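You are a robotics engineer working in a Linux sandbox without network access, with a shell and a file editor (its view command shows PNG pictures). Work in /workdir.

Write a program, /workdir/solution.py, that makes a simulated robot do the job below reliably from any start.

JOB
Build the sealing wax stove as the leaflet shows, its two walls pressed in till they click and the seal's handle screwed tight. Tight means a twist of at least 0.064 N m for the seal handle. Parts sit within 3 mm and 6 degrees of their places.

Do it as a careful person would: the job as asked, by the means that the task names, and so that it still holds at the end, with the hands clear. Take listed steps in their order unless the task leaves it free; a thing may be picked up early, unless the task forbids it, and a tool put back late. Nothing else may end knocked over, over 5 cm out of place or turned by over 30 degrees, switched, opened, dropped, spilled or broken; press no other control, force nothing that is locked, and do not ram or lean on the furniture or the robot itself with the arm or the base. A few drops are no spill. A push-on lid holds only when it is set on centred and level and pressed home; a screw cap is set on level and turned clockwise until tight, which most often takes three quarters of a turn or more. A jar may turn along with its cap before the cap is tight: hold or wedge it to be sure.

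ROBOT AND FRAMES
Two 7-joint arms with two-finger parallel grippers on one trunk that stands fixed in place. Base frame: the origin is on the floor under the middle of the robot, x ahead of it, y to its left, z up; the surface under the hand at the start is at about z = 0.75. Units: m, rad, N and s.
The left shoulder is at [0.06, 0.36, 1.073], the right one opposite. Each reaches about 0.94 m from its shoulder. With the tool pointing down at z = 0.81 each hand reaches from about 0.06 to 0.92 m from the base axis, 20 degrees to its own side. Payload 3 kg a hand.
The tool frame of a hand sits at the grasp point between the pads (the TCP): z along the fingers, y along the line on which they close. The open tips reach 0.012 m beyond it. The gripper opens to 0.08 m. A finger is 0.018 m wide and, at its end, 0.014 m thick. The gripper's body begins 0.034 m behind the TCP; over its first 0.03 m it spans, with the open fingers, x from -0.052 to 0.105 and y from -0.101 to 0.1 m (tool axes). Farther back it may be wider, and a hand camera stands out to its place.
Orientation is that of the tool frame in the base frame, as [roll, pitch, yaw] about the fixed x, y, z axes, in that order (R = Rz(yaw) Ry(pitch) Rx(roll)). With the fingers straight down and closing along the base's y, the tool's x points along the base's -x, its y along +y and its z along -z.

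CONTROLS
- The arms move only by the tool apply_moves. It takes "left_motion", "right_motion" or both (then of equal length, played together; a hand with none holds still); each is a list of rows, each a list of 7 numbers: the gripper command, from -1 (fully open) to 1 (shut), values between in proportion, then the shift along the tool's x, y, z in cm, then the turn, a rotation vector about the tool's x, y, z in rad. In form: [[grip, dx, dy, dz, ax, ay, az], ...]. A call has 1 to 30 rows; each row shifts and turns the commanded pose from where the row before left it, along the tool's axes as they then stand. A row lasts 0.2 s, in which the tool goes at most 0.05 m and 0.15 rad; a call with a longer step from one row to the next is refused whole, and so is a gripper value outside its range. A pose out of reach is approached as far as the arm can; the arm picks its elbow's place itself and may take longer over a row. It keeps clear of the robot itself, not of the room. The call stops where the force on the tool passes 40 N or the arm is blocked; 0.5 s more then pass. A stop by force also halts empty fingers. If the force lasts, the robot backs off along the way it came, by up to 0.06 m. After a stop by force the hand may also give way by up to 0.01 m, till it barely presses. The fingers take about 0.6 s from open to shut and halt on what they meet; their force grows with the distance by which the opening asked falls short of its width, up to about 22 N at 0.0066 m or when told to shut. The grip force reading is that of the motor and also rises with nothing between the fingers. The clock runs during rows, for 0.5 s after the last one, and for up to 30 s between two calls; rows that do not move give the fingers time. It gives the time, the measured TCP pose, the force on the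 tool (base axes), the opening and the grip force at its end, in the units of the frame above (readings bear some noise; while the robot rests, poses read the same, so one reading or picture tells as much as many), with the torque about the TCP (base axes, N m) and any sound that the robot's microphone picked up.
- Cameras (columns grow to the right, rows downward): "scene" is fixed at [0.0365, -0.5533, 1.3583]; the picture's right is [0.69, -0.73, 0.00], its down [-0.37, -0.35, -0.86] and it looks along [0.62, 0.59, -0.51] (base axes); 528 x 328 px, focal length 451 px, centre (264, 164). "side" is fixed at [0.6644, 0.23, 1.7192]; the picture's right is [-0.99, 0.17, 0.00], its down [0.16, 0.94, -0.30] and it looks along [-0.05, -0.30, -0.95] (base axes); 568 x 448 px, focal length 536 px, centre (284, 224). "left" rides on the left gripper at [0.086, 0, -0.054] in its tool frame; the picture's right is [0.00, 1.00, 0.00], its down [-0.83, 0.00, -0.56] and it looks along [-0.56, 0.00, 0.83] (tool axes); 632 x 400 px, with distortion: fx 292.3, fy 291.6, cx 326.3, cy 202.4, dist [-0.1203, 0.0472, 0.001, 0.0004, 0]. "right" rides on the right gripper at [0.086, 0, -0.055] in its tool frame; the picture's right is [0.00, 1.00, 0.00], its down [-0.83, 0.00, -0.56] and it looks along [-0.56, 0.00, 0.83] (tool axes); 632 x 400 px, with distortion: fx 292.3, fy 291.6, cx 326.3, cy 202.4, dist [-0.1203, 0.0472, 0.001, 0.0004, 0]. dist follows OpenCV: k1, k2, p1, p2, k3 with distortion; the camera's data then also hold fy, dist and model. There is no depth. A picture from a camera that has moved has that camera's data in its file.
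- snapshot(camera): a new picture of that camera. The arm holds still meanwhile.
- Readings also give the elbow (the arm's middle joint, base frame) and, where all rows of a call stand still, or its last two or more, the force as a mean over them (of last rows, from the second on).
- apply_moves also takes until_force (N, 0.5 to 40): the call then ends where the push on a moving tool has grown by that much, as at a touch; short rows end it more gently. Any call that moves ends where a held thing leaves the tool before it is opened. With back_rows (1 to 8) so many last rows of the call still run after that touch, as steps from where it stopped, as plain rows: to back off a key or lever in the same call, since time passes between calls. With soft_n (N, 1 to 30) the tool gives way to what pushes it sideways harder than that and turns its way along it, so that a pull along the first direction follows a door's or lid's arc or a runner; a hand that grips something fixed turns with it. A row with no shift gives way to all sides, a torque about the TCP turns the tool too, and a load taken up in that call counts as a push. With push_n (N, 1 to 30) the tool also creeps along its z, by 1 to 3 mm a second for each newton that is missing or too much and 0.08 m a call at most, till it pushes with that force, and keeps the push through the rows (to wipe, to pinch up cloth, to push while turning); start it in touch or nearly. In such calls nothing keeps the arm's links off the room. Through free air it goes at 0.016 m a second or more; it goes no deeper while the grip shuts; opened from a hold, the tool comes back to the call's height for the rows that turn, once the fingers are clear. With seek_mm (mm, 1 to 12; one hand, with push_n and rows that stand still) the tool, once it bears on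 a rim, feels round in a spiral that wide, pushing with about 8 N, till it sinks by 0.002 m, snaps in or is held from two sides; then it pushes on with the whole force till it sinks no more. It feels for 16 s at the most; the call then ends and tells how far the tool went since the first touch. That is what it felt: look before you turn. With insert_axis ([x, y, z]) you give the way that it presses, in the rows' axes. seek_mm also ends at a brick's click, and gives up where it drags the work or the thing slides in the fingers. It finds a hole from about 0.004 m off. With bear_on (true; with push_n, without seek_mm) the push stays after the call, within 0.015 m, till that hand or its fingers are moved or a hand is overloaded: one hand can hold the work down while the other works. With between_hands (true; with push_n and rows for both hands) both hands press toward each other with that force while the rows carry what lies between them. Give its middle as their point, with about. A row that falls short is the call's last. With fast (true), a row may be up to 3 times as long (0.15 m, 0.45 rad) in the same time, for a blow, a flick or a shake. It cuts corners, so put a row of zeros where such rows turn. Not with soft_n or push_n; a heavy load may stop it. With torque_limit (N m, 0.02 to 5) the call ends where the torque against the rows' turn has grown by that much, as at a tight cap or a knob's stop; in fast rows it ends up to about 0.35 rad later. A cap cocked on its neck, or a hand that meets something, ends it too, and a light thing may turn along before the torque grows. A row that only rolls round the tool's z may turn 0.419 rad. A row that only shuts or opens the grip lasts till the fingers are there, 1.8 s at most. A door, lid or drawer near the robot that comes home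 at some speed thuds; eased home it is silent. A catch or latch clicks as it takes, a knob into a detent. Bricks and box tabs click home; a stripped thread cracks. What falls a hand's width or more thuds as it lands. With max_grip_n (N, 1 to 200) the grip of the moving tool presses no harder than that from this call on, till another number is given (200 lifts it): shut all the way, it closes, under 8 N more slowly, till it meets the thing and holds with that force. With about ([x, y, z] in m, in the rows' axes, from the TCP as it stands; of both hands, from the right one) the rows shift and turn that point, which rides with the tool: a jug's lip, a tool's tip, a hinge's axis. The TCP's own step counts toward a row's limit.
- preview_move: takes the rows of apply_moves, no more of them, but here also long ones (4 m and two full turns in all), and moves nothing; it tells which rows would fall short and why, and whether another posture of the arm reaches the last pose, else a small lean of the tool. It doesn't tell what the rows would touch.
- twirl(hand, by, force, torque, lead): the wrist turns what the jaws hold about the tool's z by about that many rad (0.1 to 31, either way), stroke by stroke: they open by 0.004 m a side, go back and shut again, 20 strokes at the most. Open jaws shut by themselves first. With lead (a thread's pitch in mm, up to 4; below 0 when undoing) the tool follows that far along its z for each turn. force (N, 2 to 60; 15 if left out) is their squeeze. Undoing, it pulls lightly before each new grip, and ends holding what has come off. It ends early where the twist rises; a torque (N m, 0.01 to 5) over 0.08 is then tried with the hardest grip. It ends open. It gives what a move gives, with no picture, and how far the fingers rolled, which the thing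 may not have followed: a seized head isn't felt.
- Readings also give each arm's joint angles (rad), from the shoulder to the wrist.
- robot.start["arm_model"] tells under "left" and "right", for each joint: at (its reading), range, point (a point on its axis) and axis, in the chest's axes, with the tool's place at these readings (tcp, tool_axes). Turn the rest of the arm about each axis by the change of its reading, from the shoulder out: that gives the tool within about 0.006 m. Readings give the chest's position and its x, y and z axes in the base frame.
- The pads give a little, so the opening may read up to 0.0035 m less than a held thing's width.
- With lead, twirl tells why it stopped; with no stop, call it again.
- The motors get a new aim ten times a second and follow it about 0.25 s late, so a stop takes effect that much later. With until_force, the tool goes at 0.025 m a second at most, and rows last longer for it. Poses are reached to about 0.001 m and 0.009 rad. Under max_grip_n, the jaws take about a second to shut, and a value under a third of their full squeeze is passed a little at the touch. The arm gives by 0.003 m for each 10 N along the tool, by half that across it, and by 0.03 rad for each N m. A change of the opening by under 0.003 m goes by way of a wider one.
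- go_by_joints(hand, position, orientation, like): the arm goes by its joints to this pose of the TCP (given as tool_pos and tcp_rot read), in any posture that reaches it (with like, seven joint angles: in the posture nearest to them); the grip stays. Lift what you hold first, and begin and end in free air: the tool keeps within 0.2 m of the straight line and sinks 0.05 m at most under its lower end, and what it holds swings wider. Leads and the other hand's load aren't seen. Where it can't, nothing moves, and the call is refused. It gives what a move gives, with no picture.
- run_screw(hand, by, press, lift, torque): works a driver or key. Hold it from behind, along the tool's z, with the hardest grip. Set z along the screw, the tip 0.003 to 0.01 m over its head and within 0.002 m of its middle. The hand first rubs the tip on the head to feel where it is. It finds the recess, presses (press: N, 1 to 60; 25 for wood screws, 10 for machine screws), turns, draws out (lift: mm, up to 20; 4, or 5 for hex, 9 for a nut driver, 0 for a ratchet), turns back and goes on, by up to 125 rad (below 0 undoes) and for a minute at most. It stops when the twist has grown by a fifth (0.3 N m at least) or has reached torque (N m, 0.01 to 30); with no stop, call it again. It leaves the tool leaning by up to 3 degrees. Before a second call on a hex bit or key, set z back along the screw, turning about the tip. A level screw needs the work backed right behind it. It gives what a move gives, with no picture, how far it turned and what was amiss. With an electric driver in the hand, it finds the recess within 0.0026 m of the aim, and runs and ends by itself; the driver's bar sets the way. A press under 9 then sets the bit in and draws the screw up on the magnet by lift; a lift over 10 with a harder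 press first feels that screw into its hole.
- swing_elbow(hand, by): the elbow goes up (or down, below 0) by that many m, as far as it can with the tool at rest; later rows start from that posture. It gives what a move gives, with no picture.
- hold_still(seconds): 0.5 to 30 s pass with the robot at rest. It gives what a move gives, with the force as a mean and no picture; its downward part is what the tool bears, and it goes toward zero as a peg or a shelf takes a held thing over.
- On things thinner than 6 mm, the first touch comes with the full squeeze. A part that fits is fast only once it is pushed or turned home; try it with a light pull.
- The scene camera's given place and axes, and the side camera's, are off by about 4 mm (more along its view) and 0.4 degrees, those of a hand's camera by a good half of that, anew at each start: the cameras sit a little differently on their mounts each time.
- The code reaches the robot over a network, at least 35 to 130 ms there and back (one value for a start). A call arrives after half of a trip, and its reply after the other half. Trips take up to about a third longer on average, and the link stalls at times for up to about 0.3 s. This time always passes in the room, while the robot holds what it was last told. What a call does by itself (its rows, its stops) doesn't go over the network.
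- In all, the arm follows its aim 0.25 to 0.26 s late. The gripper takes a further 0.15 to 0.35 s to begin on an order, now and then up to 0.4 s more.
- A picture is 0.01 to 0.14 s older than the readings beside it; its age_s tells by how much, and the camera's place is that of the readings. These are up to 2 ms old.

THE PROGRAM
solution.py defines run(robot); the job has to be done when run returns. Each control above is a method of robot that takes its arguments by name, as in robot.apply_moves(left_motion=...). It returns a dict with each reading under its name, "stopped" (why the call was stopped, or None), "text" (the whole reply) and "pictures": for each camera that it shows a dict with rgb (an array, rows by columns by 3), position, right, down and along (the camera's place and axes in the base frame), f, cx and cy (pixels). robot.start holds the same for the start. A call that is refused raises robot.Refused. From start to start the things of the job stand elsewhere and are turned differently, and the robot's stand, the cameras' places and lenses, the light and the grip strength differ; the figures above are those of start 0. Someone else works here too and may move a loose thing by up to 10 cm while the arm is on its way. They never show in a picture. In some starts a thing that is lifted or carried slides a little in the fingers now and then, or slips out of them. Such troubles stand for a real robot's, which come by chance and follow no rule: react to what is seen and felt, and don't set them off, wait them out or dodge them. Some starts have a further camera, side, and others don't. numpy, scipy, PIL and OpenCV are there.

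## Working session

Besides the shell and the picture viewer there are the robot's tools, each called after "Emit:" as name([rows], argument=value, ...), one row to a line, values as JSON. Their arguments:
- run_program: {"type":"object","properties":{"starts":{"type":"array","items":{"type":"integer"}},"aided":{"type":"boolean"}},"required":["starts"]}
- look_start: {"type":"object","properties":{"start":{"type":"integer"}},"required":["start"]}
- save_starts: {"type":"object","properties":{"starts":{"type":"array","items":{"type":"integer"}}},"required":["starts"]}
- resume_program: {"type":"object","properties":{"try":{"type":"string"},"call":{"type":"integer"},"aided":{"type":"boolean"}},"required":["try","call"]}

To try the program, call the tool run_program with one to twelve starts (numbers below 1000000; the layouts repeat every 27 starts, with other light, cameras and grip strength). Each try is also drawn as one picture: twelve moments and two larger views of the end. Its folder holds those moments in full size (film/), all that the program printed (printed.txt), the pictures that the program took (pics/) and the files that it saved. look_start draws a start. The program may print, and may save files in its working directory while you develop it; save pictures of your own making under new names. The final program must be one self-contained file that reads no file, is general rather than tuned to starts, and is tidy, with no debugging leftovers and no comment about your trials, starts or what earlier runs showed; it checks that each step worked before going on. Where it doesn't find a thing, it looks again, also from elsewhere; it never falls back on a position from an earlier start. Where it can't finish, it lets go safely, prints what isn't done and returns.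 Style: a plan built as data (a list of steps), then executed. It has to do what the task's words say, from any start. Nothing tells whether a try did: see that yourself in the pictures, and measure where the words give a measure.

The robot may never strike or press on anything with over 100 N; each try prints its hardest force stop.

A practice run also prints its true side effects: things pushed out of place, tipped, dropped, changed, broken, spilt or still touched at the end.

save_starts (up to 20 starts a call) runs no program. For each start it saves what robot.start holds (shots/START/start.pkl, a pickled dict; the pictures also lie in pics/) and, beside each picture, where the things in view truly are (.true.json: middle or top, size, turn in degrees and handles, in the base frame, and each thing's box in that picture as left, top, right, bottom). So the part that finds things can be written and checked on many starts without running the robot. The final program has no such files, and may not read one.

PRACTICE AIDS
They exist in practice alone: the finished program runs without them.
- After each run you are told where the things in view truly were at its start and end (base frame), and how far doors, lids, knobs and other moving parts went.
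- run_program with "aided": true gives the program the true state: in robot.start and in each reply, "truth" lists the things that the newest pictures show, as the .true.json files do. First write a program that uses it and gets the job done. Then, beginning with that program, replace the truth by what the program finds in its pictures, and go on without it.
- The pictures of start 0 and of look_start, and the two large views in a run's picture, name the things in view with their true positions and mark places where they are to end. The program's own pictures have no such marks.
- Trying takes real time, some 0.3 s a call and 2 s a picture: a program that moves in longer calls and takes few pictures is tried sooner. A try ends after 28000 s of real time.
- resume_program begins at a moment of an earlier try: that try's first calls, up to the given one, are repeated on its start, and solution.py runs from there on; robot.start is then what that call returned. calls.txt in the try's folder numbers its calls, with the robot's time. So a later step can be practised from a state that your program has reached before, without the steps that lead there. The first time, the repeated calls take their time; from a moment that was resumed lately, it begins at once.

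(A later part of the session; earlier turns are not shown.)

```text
handle right 59.9 [ 0.776 -0.212  0.868] [ 0.26  0.8  -0.08  1.4   0.07  0.94 -0.62]
handle right 62.0 [ 0.85  -0.333  0.867] [ 0.08  1.08 -0.08  0.9   0.08  1.17 -0.78]

start 8: the program ran to its end; ended at 68 s after 89 calls; force stops 0; side effects: none; picture: runs/010_start8/film.png
truly, at the start (base frame, m): stone slab middle [0.534, -0.104, 0.769], turned 9.0 degrees; tea light middle [0.643, -0.201, 0.767], turned 171.0 degrees; hob plate middle [0.494, 0.147, 0.769], turned -89.0 degrees; melting pan middle [0.525, -0.25, 0.769], turned -10.0 degrees; wax bead pot middle [0.409, -0.271, 0.766], turned 93.0 degrees; six-sided seal head middle [0.41, -0.219, 0.76], turned 150.0 degrees; side wall middle [0.603, 0.178, 0.788], turned -89.0 degrees; side wall middle [0.604, 0.118, 0.788], turned -89.0 degrees; seal handle middle [0.543, -0.315, 0.79], turned -89.0 degrees; index card middle [0.74, 0.19, 0.751], turned -87.0 degrees; blue project board middle [0.551, -0.057, 0.759], turned -89.0 degrees; wax stove leaflet middle [0.785, -0.09, 0.883], turned -90.0 degrees; index card middle [0.86, 0.19, 0.751], turned -90.0 degrees
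truly, at the end (base frame, m): stone slab middle [0.534, -0.104, 0.769], turned 9.0 degrees; tea light middle [0.643, -0.201, 0.767], turned 171.0 degrees; hob plate middle [0.494, 0.147, 0.769], turned -89.0 degrees; melting pan middle [0.525, -0.25, 0.769], turned -10.0 degrees; wax bead pot middle [0.409, -0.271, 0.766], turned 93.0 degrees; six-sided seal head middle [0.41, -0.219, 0.76], turned 150.0 degrees; side wall middle [0.603, 0.178, 0.788], turned -89.0 degrees; side wall middle [0.604, 0.118, 0.788], turned -89.0 degrees; seal handle middle [0.543, -0.315, 0.79], turned -89.0 degrees; blue project board middle [0.551, -0.057, 0.759], turned -89.0 degrees; pond sticker pack middle [0.861, -0.53, 0.769], turned -135.0 degrees; lilac sticker pack middle [0.861, -0.532, 0.769], turned -135.0 degrees; night sticker pack middle [0.863, -0.535, 0.771], turned -135.0 degrees; checked sticker pack middle [0.856, -0.56, 0.777], turned -135.0 degrees; tulip sticker pack middle [0.866, -0.542, 0.776], turned -135.0 degrees; rosebud sticker pack middle [0.865, -0.547, 0.777], turned -135.0 degrees
survey left 1.9 [0.449 0.074 0.974] [ 0.37 -0.06  0.27  2.41  0.02  0.79  0.63]
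calib left 5.9 [ 0.521 -0.091  0.896] [ 0.45  0.53  0.35  1.84 -0.24  0.81 -0.01]
calib left 8.4 [ 0.54  -0.102  0.86 ] [ 0.62  0.62  0.16  1.74 -0.13  0.78  0.86]
calib left 11.1 [ 0.515 -0.132  0.915] [ 0.82  0.54  0.    1.72 -0.    0.88  1.81]
hob left 13.8 [0.493 0.217 0.86 ] [ 0.33  0.14 -0.01  2.55 -0.    0.46  0.34]
hob left 16.1 [0.494 0.08  0.862] [ 0.49  0.26  0.08  2.35 -0.04  0.54  0.62]
walls left 18.0 [0.6   0.217 0.873] [ 0.26  0.33 -0.    2.19  0.    0.62  0.27]
walls left 22.3 [0.604 0.077 0.875] [ 0.44  0.46  0.05  1.98 -0.03  0.71  0.52]
survey right 24.0 [ 0.457 -0.377  0.972] [-0.01 -0.3  -0.04  2.68 -0.02  0.77 -0.04]
survey right 29.3 [ 0.449 -0.141  0.977] [ 0.22 -0.17  0.29  2.52  0.07  0.79  0.44]
calib right 31.8 [ 0.526 -0.121  0.893] [ 0.19  0.22  0.28  2.32 -0.1   0.62 -0.44]
calib right 34.3 [ 0.541 -0.104  0.861] [ 0.36  0.33  0.13  2.25 -0.08  0.57  0.52]
calib right 36.8 [ 0.515 -0.077  0.914] [ 0.53  0.19  0.03  2.26 -0.    0.69  1.51]
light right 39.2 [ 0.64  -0.133  0.861] [ 0.27  0.51  0.11  1.94 -0.09  0.7   0.41]
light right 43.4 [ 0.643 -0.269  0.861] [ 0.08  0.43  0.07  2.07 -0.05  0.65  0.17]
pan right 47.4 [ 0.524 -0.18   0.859] [ 0.23  0.23  0.13  2.41 -0.06  0.5   0.4 ]
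pan right 49.5 [ 0.527 -0.319  0.86 ] [ 0.04  0.16  0.04  2.51 -0.01  0.47  0.08]
pot right 51.4 [ 0.405 -0.199  0.862] [ 0.23 -0.04  0.21  2.79  0.02  0.4   0.41]
pot right 55.5 [ 0.409 -0.342  0.861] [ 0.05 -0.11 -0.    2.89 -0.    0.37  0.04]
head right 59.7 [ 0.409 -0.149  0.859] [ 0.27  0.03  0.27  2.71 -0.02  0.4   0.54]
head right 61.8 [ 0.408 -0.29   0.857] [ 0.11 -0.09  0.09  2.86  0.03  0.37  0.16]
handle right 66.0 [ 0.542 -0.245  0.875] [ 0.13  0.19  0.1   2.41 -0.04  0.54  0.24]
handle right 67.9 [ 0.543 -0.385  0.874] [-0.05  0.16  0.    2.46  0.    0.52 -0.07]

start 9: the program ran to its end; ended at 61 s after 71 calls; force stops 0; side effects: none; picture: runs/010_start9/film.png
truly, at the start (base frame, m): stone slab middle [0.613, -0.139, 0.769], turned -95.0 degrees; tea light middle [0.445, -0.109, 0.767], turned 137.0 degrees; hob plate middle [0.49, 0.085, 0.769], turned -90.0 degrees; melting pan middle [0.586, -0.489, 0.76], turned -55.0 degrees; wax bead pot middle [0.615, -0.418, 0.768], turned 155.0 degrees; six-sided seal head middle [0.44, -0.356, 0.77], turned -45.0 degrees; side wall middle [0.6, 0.115, 0.788], turned -90.0 degrees; side wall middle [0.6, 0.055, 0.788], turned -90.0 degrees; seal handle middle [0.56, -0.338, 0.79], turned 87.0 degrees; blue project board middle [0.545, -0.12, 0.759], turned -90.0 degrees; index card middle [0.74, 0.14, 0.751], turned -87.0 degrees; wax stove leaflet middle [0.785, -0.14, 0.883], turned -90.0 degrees
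truly, at the end (base frame, m): stone slab middle [0.613, -0.139, 0.769], turned -95.0 degrees; tea light middle [0.445, -0.109, 0.767], turned 137.0 degrees; hob plate middle [0.49, 0.085, 0.769], turned -90.0 degrees; melting pan middle [0.586, -0.489, 0.76], turned -55.0 degrees; wax bead pot middle [0.615, -0.418, 0.768], turned 155.0 degrees; six-sided seal head middle [0.44, -0.356, 0.77], turned -45.0 degrees; side wall middle [0.6, 0.115, 0.788], turned -90.0 degrees; side wall middle [0.6, 0.055, 0.788], turned -90.0 degrees; seal handle middle [0.56, -0.338, 0.79], turned 87.0 degrees; blue project board middle [0.545, -0.12, 0.759], turned -90.0 degrees; wax stove leaflet middle [0.785, -0.14, 0.883], turned -90.0 degrees; pond sticker pack middle [0.861, -0.579, 0.769], turned -135.0 degrees; lilac sticker pack middle [0.861, -0.582, 0.769], turned -135.0 degrees; night sticker pack middle [0.864, -0.585, 0.771], turned -135.0 degrees; tulip sticker pack middle [0.866, -0.592, 0.776], turned -135.0 degrees; checked sticker pack middle [0.856, -0.61, 0.777], turned -135.0 degrees
truly, parts that move: wax warmer switch slides from 0 (shut) to 12 (open) mm: 0 at the start, 0 to 0 on the way, 0 at the end; print key slides from 0 (shut) to 2 (open) mm: -0 at the start, -0 to -0 on the way, -0 at the end
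survey left 3.0 [0.444 0.01  0.974] [ 0.57  0.04  0.17  2.29 -0.01  0.81  0.75]
calib left 5.7 [ 0.602 -0.121  0.894] [ 0.54  0.76  0.24  1.43 -0.2   0.99 -0.13]
calib left 8.4 [ 0.619 -0.14   0.861] [ 0.68  0.88  0.06  1.27 -0.06  0.99  0.76]
calib left 11.1 [ 0.593 -0.166  0.915] [ 0.85  0.8  -0.1   1.28  0.08  1.06  1.7 ]
hob left 13.9 [0.489 0.154 0.86 ] [ 0.47  0.18 -0.02  2.48  0.01  0.49  0.44]
hob left 16.4 [0.49  0.017 0.858] [ 0.63  0.34  0.04  2.22 -0.03  0.57  0.7 ]
walls left 18.7 [0.603 0.154 0.875] [ 0.38  0.38 -0.02  2.11  0.01  0.65  0.35]
walls left 20.9 [0.6   0.014 0.876] [ 0.57  0.52 -0.    1.86  0.    0.76  0.57]
survey right 22.6 [ 0.442 -0.441  0.974] [-0.13 -0.33 -0.09  2.7  -0.04  0.78 -0.18]
survey right 28.1 [ 0.446 -0.2    0.974] [ 0.13 -0.25  0.27  2.62  0.09  0.77  0.32]
calib right 30.8 [ 0.6   -0.156  0.893] [ 0.11  0.35  0.26  2.12 -0.14  0.69 -0.5 ]
calib right 33.5 [ 0.619 -0.137  0.862] [ 0.29  0.46  0.09  2.02 -0.06  0.67  0.42]
calib right 36.1 [ 0.594 -0.114  0.914] [ 0.48  0.32 -0.05  2.08  0.02  0.74  1.38]
light right 38.8 [ 0.444 -0.04   0.861] [ 0.53  0.23  0.16  2.4  -0.07  0.52  0.74]
light right 41.0 [ 0.445 -0.177  0.86 ] [ 0.36  0.07  0.08  2.64 -0.02  0.43  0.46]
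pan right 43.9 [ 0.585 -0.422  0.86 ] [ 0.    0.3  -0.11  2.3   0.06  0.55 -0.16]
pan right 46.2 [ 0.586 -0.559  0.858] [-0.2   0.38 -0.16  2.18  0.11  0.6  -0.44]
pot right 48.7 [ 0.615 -0.348  0.86 ] [ 0.09  0.35 -0.07  2.2   0.04  0.58 -0.01]
pot right 51.0 [ 0.612 -0.488  0.86 ] [-0.1   0.38 -0.12  2.16  0.07  0.61 -0.28]
head right 53.7 [ 0.439 -0.282  0.86 ] [ 0.18 -0.02  0.02  2.77  0.01  0.39  0.19]
head right 56.1 [ 0.439 -0.429  0.858] [-0.01 -0.02 -0.17  2.78  0.    0.39 -0.18]
handle right 58.6 [ 0.559 -0.265  0.878] [ 0.19  0.21  0.    2.37 -0.    0.56  0.19]
handle right 60.7 [ 0.56  -0.407  0.876] [ 0.    0.2  -0.09  2.4   0.03  0.54 -0.12]

start 10: the program ran to its end; ended at 58 s after 71 calls; force stops 0; side effects: none; picture: runs/010_start10/film.png
truly, at the start (base frame, m): stone slab middle [0.504, -0.097, 0.769], turned -95.0 degrees; tea light middle [0.433, -0.287, 0.764], turned 20.0 degrees; hob plate middle [0.491, 0.095, 0.769], turned -89.0 degrees; melting pan middle [0.511, -0.262, 0.769], turned 109.0 degrees; wax bead pot middle [0.516, -0.419, 0.766], turned -4.0 degrees; six-sided seal head middle [0.613, 0.026, 0.77], turned 169.0 degrees; side wall middle [0.6, 0.127, 0.788], turned -89.0 degrees; side wall middle [0.602, 0.067, 0.788], turned -89.0 degrees; seal handle middle [0.596, -0.333, 0.79], turned 132.0 degrees; index card middle [0.74, 0.14, 0.751], turned -87.0 degrees; blue project board middle [0.551, -0.109, 0.759], turned -89.0 degrees; wax stove leaflet middle [0.794, -0.148, 0.883], turned -90.0 degrees; index card middle [0.86, 0.14, 0.751], turned -90.0 degrees
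truly, at the end (base frame, m): stone slab middle [0.504, -0.097, 0.769], turned -95.0 degrees; tea light middle [0.433, -0.287, 0.764], turned 20.0 degrees; hob plate middle [0.491, 0.095, 0.769], turned -89.0 degrees; melting pan middle [0.511, -0.262, 0.769], turned 109.0 degrees; wax bead pot middle [0.516, -0.419, 0.766], turned -4.0 degrees; six-sided seal head middle [0.613, 0.026, 0.77], turned 169.0 degrees; side wall middle [0.6, 0.127, 0.788], turned -89.0 degrees; side wall middle [0.602, 0.067, 0.788], turned -89.0 degrees; seal handle middle [0.596, -0.333, 0.79], turned 132.0 degrees; wax stove leaflet middle [0.794, -0.148, 0.883], turned -90.0 degrees; blue project board middle [0.551, -0.109, 0.759], turned -89.0 degrees; rosebud sticker pack middle [0.865, -0.597, 0.777], turned -135.0 degrees; checked sticker pack middle [0.856, -0.61, 0.777], turned -135.0 degrees; posy sticker pack middle [0.868, -0.604, 0.778], turned -135.0 degrees; bunny sticker pack middle [0.883, -0.617, 0.784], turned -135.0 degrees; sticker tub middle [0.889, -0.623, 0.783], turned -135.0 degrees
truly, parts that move: wax warmer switch slides from 0 (shut) to 12 (open) mm: 0 at the start, 0 to 0 on the way, 0 at the end
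survey left 3.5 [0.448 0.019 0.975] [ 0.5   0.03  0.22  2.3  -0.01  0.81  0.74]
calib left 6.0 [ 0.493 -0.08   0.894] [ 0.5   0.45  0.31  1.95 -0.19  0.77 -0.02]
calib left 8.5 [ 0.509 -0.097  0.859] [ 0.68  0.56  0.12  1.86 -0.1   0.73  0.87]
calib left 11.3 [ 0.486 -0.123  0.914] [ 0.88  0.47 -0.03  1.84  0.02  0.83  1.82]
hob left 13.8 [0.49  0.166 0.86 ] [ 0.44  0.17 -0.01  2.5   0.01  0.48  0.43]
hob left 15.8 [0.491 0.023 0.86 ] [ 0.6   0.33  0.06  2.24 -0.04  0.57  0.71]
walls left 18.1 [0.601 0.167 0.874] [ 0.35  0.36 -0.01  2.13  0.01  0.64  0.35]
walls left 20.1 [0.605 0.026 0.875] [ 0.52  0.52  0.04  1.87 -0.03  0.75  0.58]
survey right 21.6 [ 0.455 -0.431  0.974] [-0.08 -0.3  -0.11  2.66 -0.04  0.78 -0.16]
survey right 26.9 [ 0.45  -0.19   0.973] [ 0.18 -0.22  0.24  2.59  0.08  0.77  0.34]
calib right 29.4 [ 0.494 -0.114  0.895] [ 0.24  0.15  0.27  2.4  -0.08  0.6  -0.4 ]
calib right 32.0 [ 0.509 -0.096  0.859] [ 0.38  0.28  0.14  2.33 -0.08  0.54  0.57]
calib right 34.7 [ 0.486 -0.072  0.914] [ 0.53  0.14  0.06  2.34 -0.02  0.66  1.55]
light right 37.3 [ 0.431 -0.216  0.86 ] [0.36 0.01 0.01 2.74 0.01 0.4  0.34]
light right 39.4 [ 0.433 -0.357  0.859] [ 0.17 -0.05 -0.17  2.82 -0.03  0.38  0.02]
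pan right 41.8 [ 0.508 -0.192  0.86 ] [ 0.35  0.18  0.    2.48 -0.01  0.48  0.35]
pan right 43.8 [ 0.512 -0.333  0.86 ] [ 0.16  0.13 -0.1   2.56  0.04  0.46  0.01]
pot right 45.3 [ 0.513 -0.349  0.859] [ 0.14  0.13 -0.11  2.56  0.03  0.45 -0.02]
pot right 47.5 [ 0.516 -0.489  0.861] [-0.05  0.18 -0.21  2.49  0.08  0.48 -0.35]
head right 51.5 [0.611 0.098 0.861] [ 0.67  0.76  0.03  1.49 -0.02  0.89  0.69]
head right 53.4 [ 0.614 -0.044  0.859] [ 0.51  0.55  0.01  1.88 -0.    0.72  0.5 ]
handle right 55.8 [ 0.594 -0.265  0.875] [ 0.24  0.29 -0.06  2.25  0.03  0.6   0.13]
handle right 57.7 [ 0.597 -0.402  0.878] [ 0.05  0.28 -0.13  2.26  0.06  0.6  -0.13]

start 14: the program ran to its end; ended at 71 s after 82 calls; force stops 0; side effects: none; picture: runs/010_start14/film.png
truly, at the start (base frame, m): stone slab middle [0.676, 0.102, 0.769], turned -88.0 degrees; tea light middle [0.625, -0.082, 0.767], turned -126.0 degrees; hob plate middle [0.583, 0.303, 0.769], turned -88.0 degrees; melting pan middle [0.532, -0.062, 0.765], turned -2.0 degrees; wax bead pot middle [0.75, -0.032, 0.773], turned 120.0 degrees; six-sided seal head middle [0.573, 0.222, 0.77], turned 43.0 degrees; side wall middle [0.691, 0.337, 0.788], turned -88.0 degrees; side wall middle [0.694, 0.277, 0.788], turned -88.0 degrees; seal handle middle [0.66, -0.163, 0.79], turned 106.0 degrees; blue project board middle [0.646, 0.1, 0.759], turned -88.0 degrees; wax stove leaflet middle [0.885, 0.06, 0.883], turned -90.0 degrees; index card middle [0.84, 0.34, 0.751], turned -87.0 degrees
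truly, at the end (base frame, m): stone slab middle [0.676, 0.102, 0.769], turned -88.0 degrees; tea light middle [0.625, -0.082, 0.767], turned -126.0 degrees; hob plate middle [0.583, 0.303, 0.769], turned -88.0 degrees; melting pan middle [0.532, -0.062, 0.765], turned -2.0 degrees; wax bead pot middle [0.75, -0.032, 0.773], turned 120.0 degrees; six-sided seal head middle [0.573, 0.222, 0.77], turned 43.0 degrees; side wall middle [0.691, 0.337, 0.788], turned -88.0 degrees; side wall middle [0.694, 0.277, 0.788], turned -88.0 degrees; seal handle middle [0.66, -0.163, 0.79], turned 106.0 degrees; night sticker pack middle [0.964, -0.385, 0.771], turned -135.0 degrees; blue project board middle [0.646, 0.1, 0.759], turned -88.0 degrees; rosebud sticker pack middle [0.965, -0.397, 0.777], turned -135.0 degrees; wax stove leaflet middle [0.885, 0.06, 0.883], turned -90.0 degrees; moon sticker pack middle [0.989, -0.372, 0.775], turned -135.0 degrees; autumn sticker pack middle [1.004, -0.394, 0.781], turned -135.0 degrees; sticker tub middle [0.989, -0.423, 0.783], turned -135.0 degrees
truly, parts that move: print key slides from 0 (shut) to 2 (open) mm: -0 at the start, -0 to -0 on the way, -0 at the end
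survey left 4.4 [0.541 0.227 0.976] [ 0.1  -0.02  0.17  2.36  0.    0.8   0.3 ]
calib left 6.9 [0.663 0.118 0.894] [ 0.14  0.53  0.26  1.81 -0.18  0.82 -0.43]
calib left 9.3 [0.681 0.101 0.86 ] [ 0.33  0.64  0.08  1.72 -0.07  0.79  0.48]
calib left 12.0 [0.66  0.077 0.913] [ 0.52  0.52 -0.08  1.75  0.06  0.87  1.4 ]
hob left 14.5 [0.58  0.373 0.863] [ 0.03  0.27 -0.05  2.33  0.03  0.55 -0.01]
hob left 16.4 [0.583 0.232 0.861] [ 0.22  0.31  0.02  2.26 -0.01  0.57  0.28]
walls left 18.5 [0.693 0.374 0.873] [ 0.02  0.51 -0.04  1.9   0.02  0.74 -0.  ]
walls left 20.4 [0.697 0.237 0.875] [0.19 0.54 0.   1.83 0.   0.76 0.23]
survey right 25.1 [ 0.556 -0.222  0.975] [ 0.22  0.03  0.06  2.31 -0.01  0.81  0.24]
survey right 30.1 [0.547 0.016 0.974] [ 0.45  0.31  0.22  1.93 -0.09  0.92  0.68]
calib right 32.6 [0.666 0.085 0.894] [ 0.42  0.87  0.31  1.24 -0.26  1.08 -0.24]
calib right 35.1 [0.682 0.103 0.86 ] [ 0.56  1.    0.13  1.07 -0.13  1.08  0.65]
calib right 37.9 [0.655 0.127 0.914] [ 0.7   0.89 -0.02  1.12  0.02  1.13  1.6 ]
light right 40.4 [ 0.623 -0.012  0.86 ] [ 0.44  0.61  0.13  1.77 -0.11  0.77  0.59]
light right 42.3 [ 0.625 -0.152  0.86 ] [ 0.26  0.46  0.1   2.02 -0.07  0.67  0.37]
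pan right 44.4 [0.531 0.008 0.861] [ 0.51  0.45  0.16  2.05 -0.11  0.65  0.71]
pan right 46.3 [ 0.532 -0.134  0.859] [ 0.32  0.29  0.12  2.32 -0.07  0.54  0.46]
pot right 51.6 [0.747 0.036 0.861] [ 0.47  1.1   0.1   0.87 -0.1   1.17  0.52]
pot right 53.5 [ 0.75  -0.102  0.858] [ 0.29  0.84  0.09  1.36 -0.08  0.95  0.36]
head left 56.0 [0.571 0.293 0.861] [ 0.13  0.26 -0.    2.35  0.    0.53  0.16]
head left 61.2 [0.574 0.152 0.86 ] [ 0.32  0.35  0.06  2.21 -0.04  0.59  0.45]
handle right 68.9 [ 0.656 -0.093  0.875] [ 0.28  0.56  0.16  1.81 -0.12  0.78  0.46]
handle right 70.8 [ 0.66  -0.232  0.874] [ 0.09  0.46  0.12  1.98 -0.08  0.71  0.23]

start 18: the program ran to its end; ended at 66 s after 86 calls; force stops 0; side effects: none; picture: runs/010_start18/film.png
truly, at the start (base frame, m): stone slab middle [0.718, -0.06, 0.769], turned -89.0 degrees; tea light middle [0.604, -0.022, 0.767], turned -140.0 degrees; hob plate middle [0.631, 0.144, 0.769], turned -89.0 degrees; melting pan middle [0.579, -0.105, 0.773], turned 69.0 degrees; wax bead pot middle [0.731, -0.369, 0.766], turned 0.0 degrees; six-sided seal head middle [0.732, -0.436, 0.761], turned 63.0 degrees; side wall middle [0.74, 0.176, 0.788], turned -89.0 degrees; side wall middle [0.741, 0.116, 0.788], turned -89.0 degrees; seal handle middle [0.661, -0.189, 0.79], turned -84.0 degrees; blue project board middle [0.688, -0.06, 0.759], turned -89.0 degrees; index card middle [0.89, 0.19, 0.751], turned -87.0 degrees
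truly, at the end (base frame, m): stone slab middle [0.718, -0.06, 0.769], turned -89.0 degrees; tea light middle [0.604, -0.022, 0.767], turned -140.0 degrees; hob plate middle [0.631, 0.144, 0.769], turned -89.0 degrees; melting pan middle [0.579, -0.105, 0.773], turned 69.0 degrees; wax bead pot middle [0.731, -0.369, 0.766], turned 0.0 degrees; six-sided seal head middle [0.732, -0.436, 0.761], turned 63.0 degrees; side wall middle [0.74, 0.176, 0.788], turned -89.0 degrees; side wall middle [0.741, 0.116, 0.788], turned -89.0 degrees; seal handle middle [0.661, -0.189, 0.79], turned -84.0 degrees; blue project board middle [0.688, -0.06, 0.759], turned -89.0 degrees; wax stove leaflet middle [0.921, -0.103, 0.883], turned -91.0 degrees; cardboard offcut middle [1.08, -0.21, 0.752], turned -60.0 degrees
survey left 4.0 [0.585 0.066 0.975] [ 0.33  0.26  0.19  1.98 -0.06  0.9   0.56]
calib left 8.6 [ 0.707 -0.044  0.895] [ 0.38  0.91  0.28  1.16 -0.26  1.11 -0.27]
calib left 11.1 [ 0.725 -0.064  0.86 ] [ 0.5   1.07  0.12  0.94 -0.12  1.13  0.62]
calib left 13.8 [ 0.701 -0.086  0.915] [ 0.62  0.96 -0.02  0.99  0.02  1.2   1.57]
hob left 16.2 [0.626 0.216 0.86 ] [ 0.17  0.42  0.08  2.09 -0.05  0.64  0.3 ]
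hob left 18.3 [0.631 0.075 0.86 ] [ 0.36  0.55  0.11  1.87 -0.09  0.72  0.53]
walls left 20.2 [0.738 0.211 0.875] [ 0.16  0.67  0.07  1.61 -0.06  0.87  0.27]
walls left 22.1 [0.743 0.074 0.874] [ 0.34  0.82  0.08  1.34 -0.08  0.98  0.46]
survey right 24.2 [ 0.591 -0.382  0.973] [ 0.08  0.08 -0.12  2.24  0.    0.82 -0.06]
survey right 31.5 [ 0.587 -0.143  0.975] [ 0.31  0.18  0.08  2.1  -0.02  0.86  0.39]
calib right 36.0 [ 0.708 -0.075  0.894] [ 0.25  0.7   0.2   1.53 -0.15  0.94 -0.48]
calib right 38.5 [ 0.723 -0.059  0.862] [ 0.41  0.8   0.02  1.42 -0.02  0.92  0.42]
calib right 40.9 [ 0.698 -0.036  0.914] [ 0.58  0.68 -0.15  1.49  0.11  0.97  1.35]
light right 43.4 [0.602 0.048 0.861] [ 0.6   0.65  0.05  1.69 -0.05  0.81  0.65]
light right 45.3 [ 0.605 -0.092  0.858] [ 0.43  0.48  0.03  2.   -0.02  0.67  0.46]
pan right 47.0 [ 0.577 -0.036  0.863] [ 0.51  0.47  0.05  1.99 -0.03  0.69  0.56]
pan right 48.9 [ 0.578 -0.175  0.862] [ 0.33  0.33  0.01  2.22 -0.01  0.58  0.33]
pot right 53.2 [ 0.728 -0.298  0.86 ] [ 0.15  0.63 -0.06  1.73  0.05  0.78  0.04]
pot right 55.2 [ 0.734 -0.439  0.859] [-0.04  0.66 -0.09  1.69  0.08  0.8  -0.18]
head right 56.9 [ 0.73  -0.366  0.861] [ 0.05  0.62 -0.07  1.73  0.06  0.78 -0.06]
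head right 58.8 [ 0.731 -0.506  0.861] [-0.13  0.67 -0.09  1.65  0.08  0.82 -0.28]
handle right 63.7 [ 0.66  -0.12   0.876] [ 0.37  0.54  0.01  1.84 -0.    0.77  0.36]
handle right 65.6 [ 0.661 -0.26   0.874] [ 0.2   0.45 -0.03  2.    0.02  0.7   0.14]

start 20: the program ran to its end; ended at 55 s after 71 calls; force stops 0; side effects: none; picture: runs/010_start20/film.png
truly, at the start (base frame, m): stone slab middle [0.682, -0.074, 0.769], turned -91.0 degrees; tea light middle [0.533, -0.1, 0.764], turned -42.0 degrees; hob plate middle [0.602, 0.133, 0.769], turned -91.0 degrees; melting pan middle [0.539, -0.215, 0.771], turned 78.0 degrees; wax bead pot middle [0.507, -0.348, 0.764], turned 109.0 degrees; six-sided seal head middle [0.626, -0.222, 0.77], turned -36.0 degrees; side wall middle [0.712, 0.16, 0.788], turned -91.0 degrees; side wall middle [0.711, 0.1, 0.788], turned -91.0 degrees; seal handle middle [0.748, -0.295, 0.79], turned -142.0 degrees; index card middle [0.84, 0.19, 0.751], turned -87.0 degrees; blue project board middle [0.652, -0.074, 0.759], turned -91.0 degrees; index card middle [0.96, 0.19, 0.751], turned -90.0 degrees; wax stove leaflet middle [0.893, -0.094, 0.883], turned -89.0 degrees
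truly, at the end (base frame, m): stone slab middle [0.682, -0.074, 0.769], turned -91.0 degrees; tea light middle [0.533, -0.1, 0.764], turned -42.0 degrees; hob plate middle [0.602, 0.133, 0.769], turned -91.0 degrees; melting pan middle [0.539, -0.215, 0.771], turned 78.0 degrees; wax bead pot middle [0.507, -0.348, 0.764], turned 109.0 degrees; six-sided seal head middle [0.626, -0.222, 0.77], turned -36.0 degrees; side wall middle [0.712, 0.16, 0.788], turned -91.0 degrees; side wall middle [0.711, 0.1, 0.788], turned -91.0 degrees; seal handle middle [0.748, -0.295, 0.79], turned -142.0 degrees; pond sticker pack middle [0.961, -0.53, 0.769], turned -135.0 degrees; lilac sticker pack middle [0.961, -0.532, 0.769], turned -135.0 degrees; night sticker pack middle [0.963, -0.535, 0.771], turned -135.0 degrees; tulip sticker pack middle [0.966, -0.542, 0.776], turned -135.0 degrees; rosebud sticker pack middle [0.965, -0.547, 0.777], turned -135.0 degrees; checked sticker pack middle [0.956, -0.56, 0.777], turned -135.0 degrees; sprig sticker pack middle [0.97, -0.547, 0.776], turned -135.0 degrees
survey left 3.5 [0.552 0.058 0.974] [ 0.34  0.21  0.22  2.07 -0.06  0.87  0.58]
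calib left 6.0 [ 0.672 -0.058  0.895] [ 0.38  0.82  0.31  1.33 -0.26  1.03 -0.25]
calib left 8.6 [ 0.687 -0.074  0.861] [ 0.52  0.94  0.13  1.18 -0.12  1.03  0.64]
calib left 11.1 [ 0.664 -0.101  0.914] [ 0.67  0.84 -0.03  1.19  0.02  1.1   1.58]
hob left 13.6 [0.601 0.204 0.86 ] [ 0.21  0.37  0.07  2.18 -0.04  0.59  0.3 ]
hob left 15.8 [0.6   0.062 0.86 ] [ 0.4   0.5   0.11  1.96 -0.08  0.7   0.55]
walls left 17.9 [0.712 0.201 0.874] [ 0.18  0.61  0.06  1.73 -0.04  0.81  0.25]
walls left 19.8 [0.711 0.058 0.875] [ 0.37  0.75  0.08  1.48 -0.08  0.92  0.46]
survey right 21.8 [ 0.545 -0.393  0.974] [-0.03 -0.05 -0.04  2.4  -0.    0.79 -0.04]
survey right 27.1 [ 0.55  -0.152  0.975] [ 0.2   0.08  0.2   2.24 -0.02  0.83  0.44]
calib right 29.6 [ 0.671 -0.09   0.895] [ 0.17  0.58  0.28  1.74 -0.2   0.84 -0.4 ]
calib right 32.1 [ 0.688 -0.074  0.86 ] [ 0.35  0.69  0.09  1.63 -0.08  0.83  0.48]
calib right 34.7 [ 0.664 -0.047  0.914] [ 0.55  0.57 -0.08  1.67  0.05  0.9   1.43]
light right 37.2 [ 0.533 -0.03   0.86 ] [ 0.49  0.4   0.11  2.12 -0.08  0.62  0.68]
light right 39.1 [ 0.533 -0.171  0.86 ] [ 0.31  0.25  0.06  2.37 -0.04  0.52  0.43]
pan right 40.7 [ 0.539 -0.144  0.859] [ 0.34  0.29  0.08  2.31 -0.04  0.55  0.46]
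pan right 42.8 [ 0.535 -0.284  0.86 ] [0.15 0.19 0.01 2.47 0.   0.48 0.17]
pot right 44.3 [ 0.508 -0.278  0.859] [ 0.17  0.14  0.01  2.55 -0.01  0.45  0.21]
pot right 46.4 [ 0.504 -0.419  0.86 ] [-0.02  0.12 -0.1   2.58  0.03  0.45 -0.14]
head right 49.0 [ 0.627 -0.151  0.859] [ 0.31  0.47  0.04  2.01 -0.03  0.66  0.4 ]
head right 51.1 [ 0.623 -0.292  0.862] [ 0.12  0.37 -0.    2.16  0.    0.61  0.14]
handle right 53.1 [ 0.749 -0.225  0.875] [ 0.18  0.7   0.01  1.57 -0.01  0.88  0.22]
handle right 55.0 [ 0.746 -0.366  0.876] [ 0.    0.65 -0.02  1.65  0.02  0.85  0.  ]

start 23: the program ran to its end; ended at 63 s after 77 calls; force stops 0; side effects: none; picture: runs/010_start23/film.png
truly, at the start (base frame, m): stone slab middle [0.675, 0.079, 0.769], turned -91.0 degrees; tea light middle [0.625, -0.095, 0.767], turned -161.0 degrees; hob plate middle [0.595, 0.286, 0.769], turned -91.0 degrees; melting pan middle [0.624, -0.224, 0.76], turned -15.0 degrees; wax bead pot middle [0.561, -0.054, 0.773], turned 169.0 degrees; six-sided seal head middle [0.565, 0.046, 0.77], turned -77.0 degrees; side wall middle [0.705, 0.313, 0.788], turned -91.0 degrees; side wall middle [0.704, 0.253, 0.788], turned -91.0 degrees; seal handle middle [0.681, -0.236, 0.762], turned 8.0 degrees; blue project board middle [0.645, 0.08, 0.759], turned -91.0 degrees; index card middle [0.84, 0.34, 0.751], turned -87.0 degrees; wax stove leaflet middle [0.874, 0.049, 0.883], turned -90.0 degrees
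truly, at the end (base frame, m): stone slab middle [0.675, 0.079, 0.769], turned -91.0 degrees; tea light middle [0.625, -0.095, 0.767], turned -161.0 degrees; hob plate middle [0.595, 0.286, 0.769], turned -91.0 degrees; melting pan middle [0.624, -0.224, 0.76], turned -15.0 degrees; wax bead pot middle [0.561, -0.054, 0.773], turned 169.0 degrees; six-sided seal head middle [0.565, 0.046, 0.77], turned -77.0 degrees; side wall middle [0.705, 0.313, 0.788], turned -91.0 degrees; side wall middle [0.704, 0.253, 0.788], turned -91.0 degrees; seal handle middle [0.681, -0.236, 0.762], turned 8.0 degrees; checked sticker pack middle [0.956, -0.41, 0.777], turned -135.0 degrees; tulip sticker pack middle [0.966, -0.392, 0.776], turned -135.0 degrees; rosebud sticker pack middle [0.965, -0.397, 0.777], turned -135.0 degrees; posy sticker pack middle [0.968, -0.404, 0.778], turned -135.0 degrees; bunny sticker pack middle [0.983, -0.417, 0.784], turned -135.0 degrees; pebble sticker pack middle [0.977, -0.447, 0.783], turned -135.0 degrees; sticker tub middle [0.989, -0.423, 0.783], turned -135.0 degrees
survey left 4.1 [0.546 0.213 0.974] [ 0.15  0.01  0.14  2.33 -0.    0.8   0.28]
calib left 6.7 [0.665 0.093 0.895] [ 0.19  0.56  0.25  1.77 -0.18  0.83 -0.45]
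calib left 9.4 [0.68  0.08  0.861] [ 0.36  0.66  0.07  1.68 -0.05  0.81  0.44]
calib left 12.0 [0.655 0.053 0.913] [ 0.56  0.55 -0.1   1.72  0.06  0.88  1.38]
hob left 16.8 [0.595 0.355 0.86 ] [ 0.07  0.3  -0.06  2.28  0.03  0.55 -0.03]
hob left 19.0 [0.591 0.218 0.86 ] [0.25 0.34 0.01 2.23 0.   0.58 0.24]
walls left 21.2 [0.707 0.354 0.878] [ 0.04  0.54 -0.04  1.84  0.04  0.77 -0.03]
walls left 25.4 [0.702 0.213 0.875] [0.22 0.57 0.   1.78 0.   0.79 0.2 ]
survey right 27.8 [ 0.541 -0.239  0.973] [ 0.21 -0.02  0.04  2.37 -0.    0.8   0.26]
survey right 32.8 [0.542 0.001 0.974] [ 0.44  0.27  0.22  1.98 -0.08  0.9   0.72]
calib right 35.5 [0.665 0.064 0.894] [ 0.39  0.82  0.3   1.34 -0.26  1.02 -0.2 ]
calib right 38.1 [0.681 0.079 0.861] [ 0.53  0.92  0.12  1.2  -0.11  1.02  0.68]
calib right 40.7 [0.657 0.105 0.914] [ 0.69  0.84 -0.04  1.21  0.03  1.1   1.62]
light right 43.3 [ 0.626 -0.024  0.859] [ 0.43  0.6   0.11  1.78 -0.09  0.76  0.61]
light right 45.5 [ 0.622 -0.167  0.859] [ 0.25  0.44  0.08  2.06 -0.06  0.64  0.39]
pan right 47.1 [ 0.624 -0.153  0.86 ] [ 0.26  0.46  0.09  2.03 -0.06  0.66  0.41]
pan right 49.2 [ 0.622 -0.294  0.86 ] [ 0.07  0.38  0.04  2.17 -0.03  0.6   0.15]
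pot right 52.0 [0.561 0.014 0.857] [ 0.51  0.52  0.14  1.92 -0.11  0.7   0.73]
pot right 54.2 [ 0.559 -0.124  0.862] [ 0.33  0.34  0.11  2.21 -0.07  0.59  0.51]
head right 56.6 [0.566 0.116 0.861] [ 0.63  0.7   0.15  1.6  -0.13  0.84  0.84]
head right 58.6 [ 0.562 -0.024  0.862] [ 0.46  0.46  0.13  2.02 -0.09  0.66  0.67]
handle right 60.8 [ 0.683 -0.165  0.858] [ 0.23  0.59  0.08  1.81 -0.06  0.75  0.35]
handle right 63.0 [ 0.676 -0.305  0.862] [ 0.05  0.49  0.04  1.96 -0.04  0.69  0.13]

start 22: the program ran to its end; ended at 68 s after 74 calls; force stops 0; side effects: none; picture: runs/010_start22/film.png
truly, at the start (base frame, m): stone slab middle [0.755, -0.018, 0.769], turned -78.0 degrees; tea light middle [0.572, -0.107, 0.763], turned -41.0 degrees; hob plate middle [0.64, 0.185, 0.769], turned -90.0 degrees; melting pan middle [0.731, -0.245, 0.769], turned -23.0 degrees; wax bead pot middle [0.6, -0.043, 0.773], turned -11.0 degrees; six-sided seal head middle [0.799, -0.35, 0.761], turned 138.0 degrees; side wall middle [0.75, 0.215, 0.788], turned -90.0 degrees; side wall middle [0.75, 0.155, 0.788], turned -90.0 degrees; seal handle middle [0.729, -0.173, 0.79], turned 0.0 degrees; blue project board middle [0.695, -0.02, 0.759], turned -90.0 degrees; wax stove leaflet middle [0.935, -0.04, 0.883], turned -90.0 degrees; index card middle [0.89, 0.24, 0.751], turned -87.0 degrees
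truly, at the end (base frame, m): stone slab middle [0.755, -0.018, 0.769], turned -78.0 degrees; tea light middle [0.572, -0.107, 0.763], turned -41.0 degrees; hob plate middle [0.64, 0.185, 0.769], turned -90.0 degrees; melting pan middle [0.731, -0.245, 0.769], turned -23.0 degrees; wax bead pot middle [0.6, -0.043, 0.773], turned -11.0 degrees; six-sided seal head middle [0.799, -0.35, 0.761], turned 138.0 degrees; side wall middle [0.75, 0.215, 0.788], turned -90.0 degrees; side wall middle [0.75, 0.155, 0.788], turned -90.0 degrees; seal handle middle [0.729, -0.173, 0.79], turned 0.0 degrees; blue project board middle [0.695, -0.02, 0.759], turned -90.0 degrees; wax stove leaflet middle [0.935, -0.04, 0.883], turned -90.0 degrees; cardboard offcut middle [1.08, -0.16, 0.752], turned -60.0 degrees; pond sticker pack middle [1.011, -0.48, 0.769], turned -135.0 degrees; lilac sticker pack middle [1.011, -0.482, 0.769], turned -135.0 degrees; night sticker pack middle [1.013, -0.485, 0.771], turned -135.0 degrees; tulip sticker pack middle [1.016, -0.492, 0.776], turned -135.0 degrees
survey left 4.5 [0.593 0.111 0.975] [ 0.27  0.23  0.18  2.03 -0.05  0.88  0.47]
calib left 7.2 [ 0.745 -0.002  0.894] [ 0.32  0.96  0.27  1.08 -0.25  1.13 -0.37]
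calib left 10.0 [ 0.76  -0.018  0.86 ] [ 0.44  1.14  0.11  0.81 -0.11  1.2   0.53]
calib left 12.8 [ 0.737 -0.045  0.914] [ 0.55  1.   -0.02  0.91  0.02  1.23  1.49]
hob left 15.7 [0.638 0.256 0.859] [ 0.09  0.43  0.08  2.08 -0.05  0.63  0.21]
hob left 18.1 [0.639 0.114 0.86 ] [ 0.3   0.52  0.11  1.91 -0.09  0.71  0.47]
walls left 20.4 [0.75  0.254 0.875] [ 0.09  0.69  0.07  1.58 -0.06  0.87  0.19]
walls left 22.7 [0.752 0.114 0.875] [ 0.28  0.8   0.09  1.38 -0.08  0.96  0.39]
survey right 25.3 [ 0.591 -0.341  0.973] [ 0.06  0.08 -0.02  2.24  0.    0.83  0.04]
survey right 31.1 [ 0.594 -0.1    0.974] [ 0.3   0.25  0.16  2.01 -0.05  0.89  0.48]
calib right 33.9 [ 0.745 -0.033  0.895] [ 0.28  0.89  0.25  1.2  -0.22  1.08 -0.42]
calib right 36.6 [ 0.76  -0.018  0.86 ] [ 0.4   1.01  0.08  1.04 -0.08  1.09  0.48]
calib right 39.6 [0.738 0.008 0.916] [ 0.54  0.9  -0.07  1.1   0.06  1.14  1.44]
light right 42.4 [ 0.573 -0.039  0.859] [ 0.46  0.47  0.11  2.01 -0.08  0.66  0.61]
light right 44.8 [ 0.569 -0.176  0.862] [ 0.27  0.32  0.07  2.25 -0.03  0.58  0.37]
pan right 47.0 [ 0.731 -0.176  0.858] [ 0.23  0.7   0.04  1.6  -0.04  0.84  0.29]
pan right 49.4 [ 0.73  -0.315  0.861] [ 0.05  0.63  0.02  1.73 -0.02  0.78  0.07]
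pot right 52.6 [0.598 0.027 0.861] [ 0.53  0.61  0.1   1.76 -0.08  0.78  0.67]
pot right 54.8 [ 0.6   -0.112  0.859] [ 0.35  0.44  0.08  2.05 -0.05  0.65  0.46]
head right 57.5 [ 0.798 -0.28   0.862] [ 0.1   0.85  0.02  1.33 -0.02  0.96  0.12]
head right 59.8 [ 0.798 -0.419  0.86 ] [-0.08  0.84  0.    1.35  0.    0.95 -0.08]
handle right 63.0 [ 0.726 -0.103  0.876] [ 0.33  0.73  0.05  1.5  -0.05  0.91  0.4 ]
handle right 67.5 [ 0.729 -0.241  0.876] [ 0.15  0.63  0.03  1.68 -0.02  0.84  0.19]

start 11: the program ran to its end; ended at 68 s after 83 calls; force stops 0; side effects: none; picture: runs/010_start11/film.png
truly, at the start (base frame, m): stone slab middle [0.701, 0.096, 0.769], turned 90.0 degrees; tea light middle [0.547, -0.1, 0.767], turned -141.0 degrees; hob plate middle [0.597, 0.251, 0.769], turned -91.0 degrees; melting pan middle [0.607, -0.184, 0.769], turned -117.0 degrees; wax bead pot middle [0.747, -0.249, 0.769], turned 180.0 degrees; six-sided seal head middle [0.523, -0.18, 0.765], turned -39.0 degrees; side wall middle [0.707, 0.28, 0.788], turned -91.0 degrees; side wall middle [0.707, 0.22, 0.788], turned -91.0 degrees; seal handle middle [0.725, -0.189, 0.79], turned 130.0 degrees; index card middle [0.84, 0.29, 0.751], turned -87.0 degrees; wax stove leaflet middle [0.878, -0.013, 0.883], turned -91.0 degrees; blue project board middle [0.65, 0.046, 0.759], turned -91.0 degrees
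truly, at the end (base frame, m): stone slab middle [0.701, 0.096, 0.769], turned 90.0 degrees; tea light middle [0.547, -0.1, 0.767], turned -141.0 degrees; hob plate middle [0.597, 0.251, 0.769], turned -91.0 degrees; melting pan middle [0.607, -0.184, 0.769], turned -117.0 degrees; wax bead pot middle [0.747, -0.249, 0.769], turned 180.0 degrees; six-sided seal head middle [0.523, -0.18, 0.765], turned -39.0 degrees; side wall middle [0.707, 0.28, 0.788], turned -91.0 degrees; side wall middle [0.707, 0.22, 0.788], turned -91.0 degrees; seal handle middle [0.725, -0.189, 0.79], turned 130.0 degrees; wax stove leaflet middle [0.878, -0.013, 0.883], turned -91.0 degrees; pond sticker pack middle [0.961, -0.43, 0.769], turned -135.0 degrees; lilac sticker pack middle [0.961, -0.432, 0.769], turned -135.0 degrees; night sticker pack middle [0.963, -0.435, 0.771], turned -135.0 degrees; tulip sticker pack middle [0.966, -0.442, 0.776], turned -135.0 degrees; rosebud sticker pack middle [0.965, -0.447, 0.777], turned -135.0 degrees; checked sticker pack middle [0.956, -0.46, 0.777], turned -135.0 degrees
truly, parts that move: wax warmer switch slides from 0 (shut) to 12 (open) mm: 0 at the start, 0 to 0 on the way, 0 at the end
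survey left 5.0 [0.553 0.178 0.975] [ 0.23  0.06  0.12  2.26 -0.01  0.82  0.35]
calib left 7.5 [0.688 0.113 0.896] [ 0.19  0.59  0.21  1.7  -0.16  0.86 -0.5 ]
calib left 10.0 [0.707 0.094 0.859] [ 0.36  0.71  0.04  1.58 -0.03  0.85  0.39]
calib left 12.7 [0.683 0.071 0.914] [ 0.55  0.59 -0.13  1.65  0.09  0.9   1.32]
hob left 15.2 [0.596 0.322 0.86 ] [ 0.13  0.31 -0.06  2.27  0.04  0.56  0.03]
hob left 17.3 [0.595 0.179 0.86 ] [ 0.32  0.37  0.01  2.17 -0.    0.61  0.31]
walls left 19.4 [0.711 0.32  0.877] [ 0.1   0.55 -0.04  1.81  0.03  0.78  0.03]
walls left 21.3 [0.708 0.178 0.875] [ 0.28  0.61 -0.01  1.71  0.    0.82  0.26]
survey right 23.6 [ 0.542 -0.276  0.975] [ 0.15 -0.04  0.02  2.39  0.    0.8   0.18]
survey right 31.5 [ 0.548 -0.033  0.975] [ 0.38  0.23  0.22  2.04 -0.06  0.88  0.64]
calib right 36.9 [0.689 0.081 0.894] [ 0.43  0.94  0.3   1.12 -0.26  1.12 -0.22]
calib right 39.4 [0.706 0.098 0.859] [ 0.55  1.1   0.13  0.9  -0.13  1.15  0.68]
calib right 42.1 [0.684 0.123 0.915] [ 0.66  1.02 -0.01  0.88  0.    1.24  1.63]
light right 44.6 [ 0.546 -0.03   0.86 ] [ 0.44  0.43  0.15  2.08 -0.1   0.64  0.69]
light right 46.5 [ 0.548 -0.169  0.858] [ 0.25  0.29  0.12  2.31 -0.05  0.54  0.42]
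pan right 48.2 [ 0.605 -0.113  0.86 ] [ 0.31  0.45  0.11  2.04 -0.08  0.65  0.5 ]
pan right 50.2 [ 0.606 -0.255  0.863] [ 0.12  0.35  0.07  2.2  -0.04  0.59  0.24]
pot right 54.5 [ 0.749 -0.178  0.861] [ 0.2   0.75  0.07  1.51 -0.06  0.88  0.32]
pot right 56.5 [ 0.744 -0.32   0.86 ] [ 0.02  0.67  0.05  1.65 -0.04  0.83  0.09]
head right 59.1 [ 0.524 -0.11   0.86 ] [ 0.36  0.29  0.13  2.3  -0.09  0.55  0.58]
head right 61.3 [ 0.522 -0.25   0.858] [ 0.16  0.18  0.07  2.48 -0.02  0.48  0.26]
handle right 65.9 [ 0.726 -0.118  0.877] [ 0.29  0.72  0.08  1.53 -0.07  0.9   0.41]
handle right 67.8 [ 0.724 -0.257  0.879] [ 0.11  0.6   0.05  1.72 -0.04  0.82  0.2 ]
```

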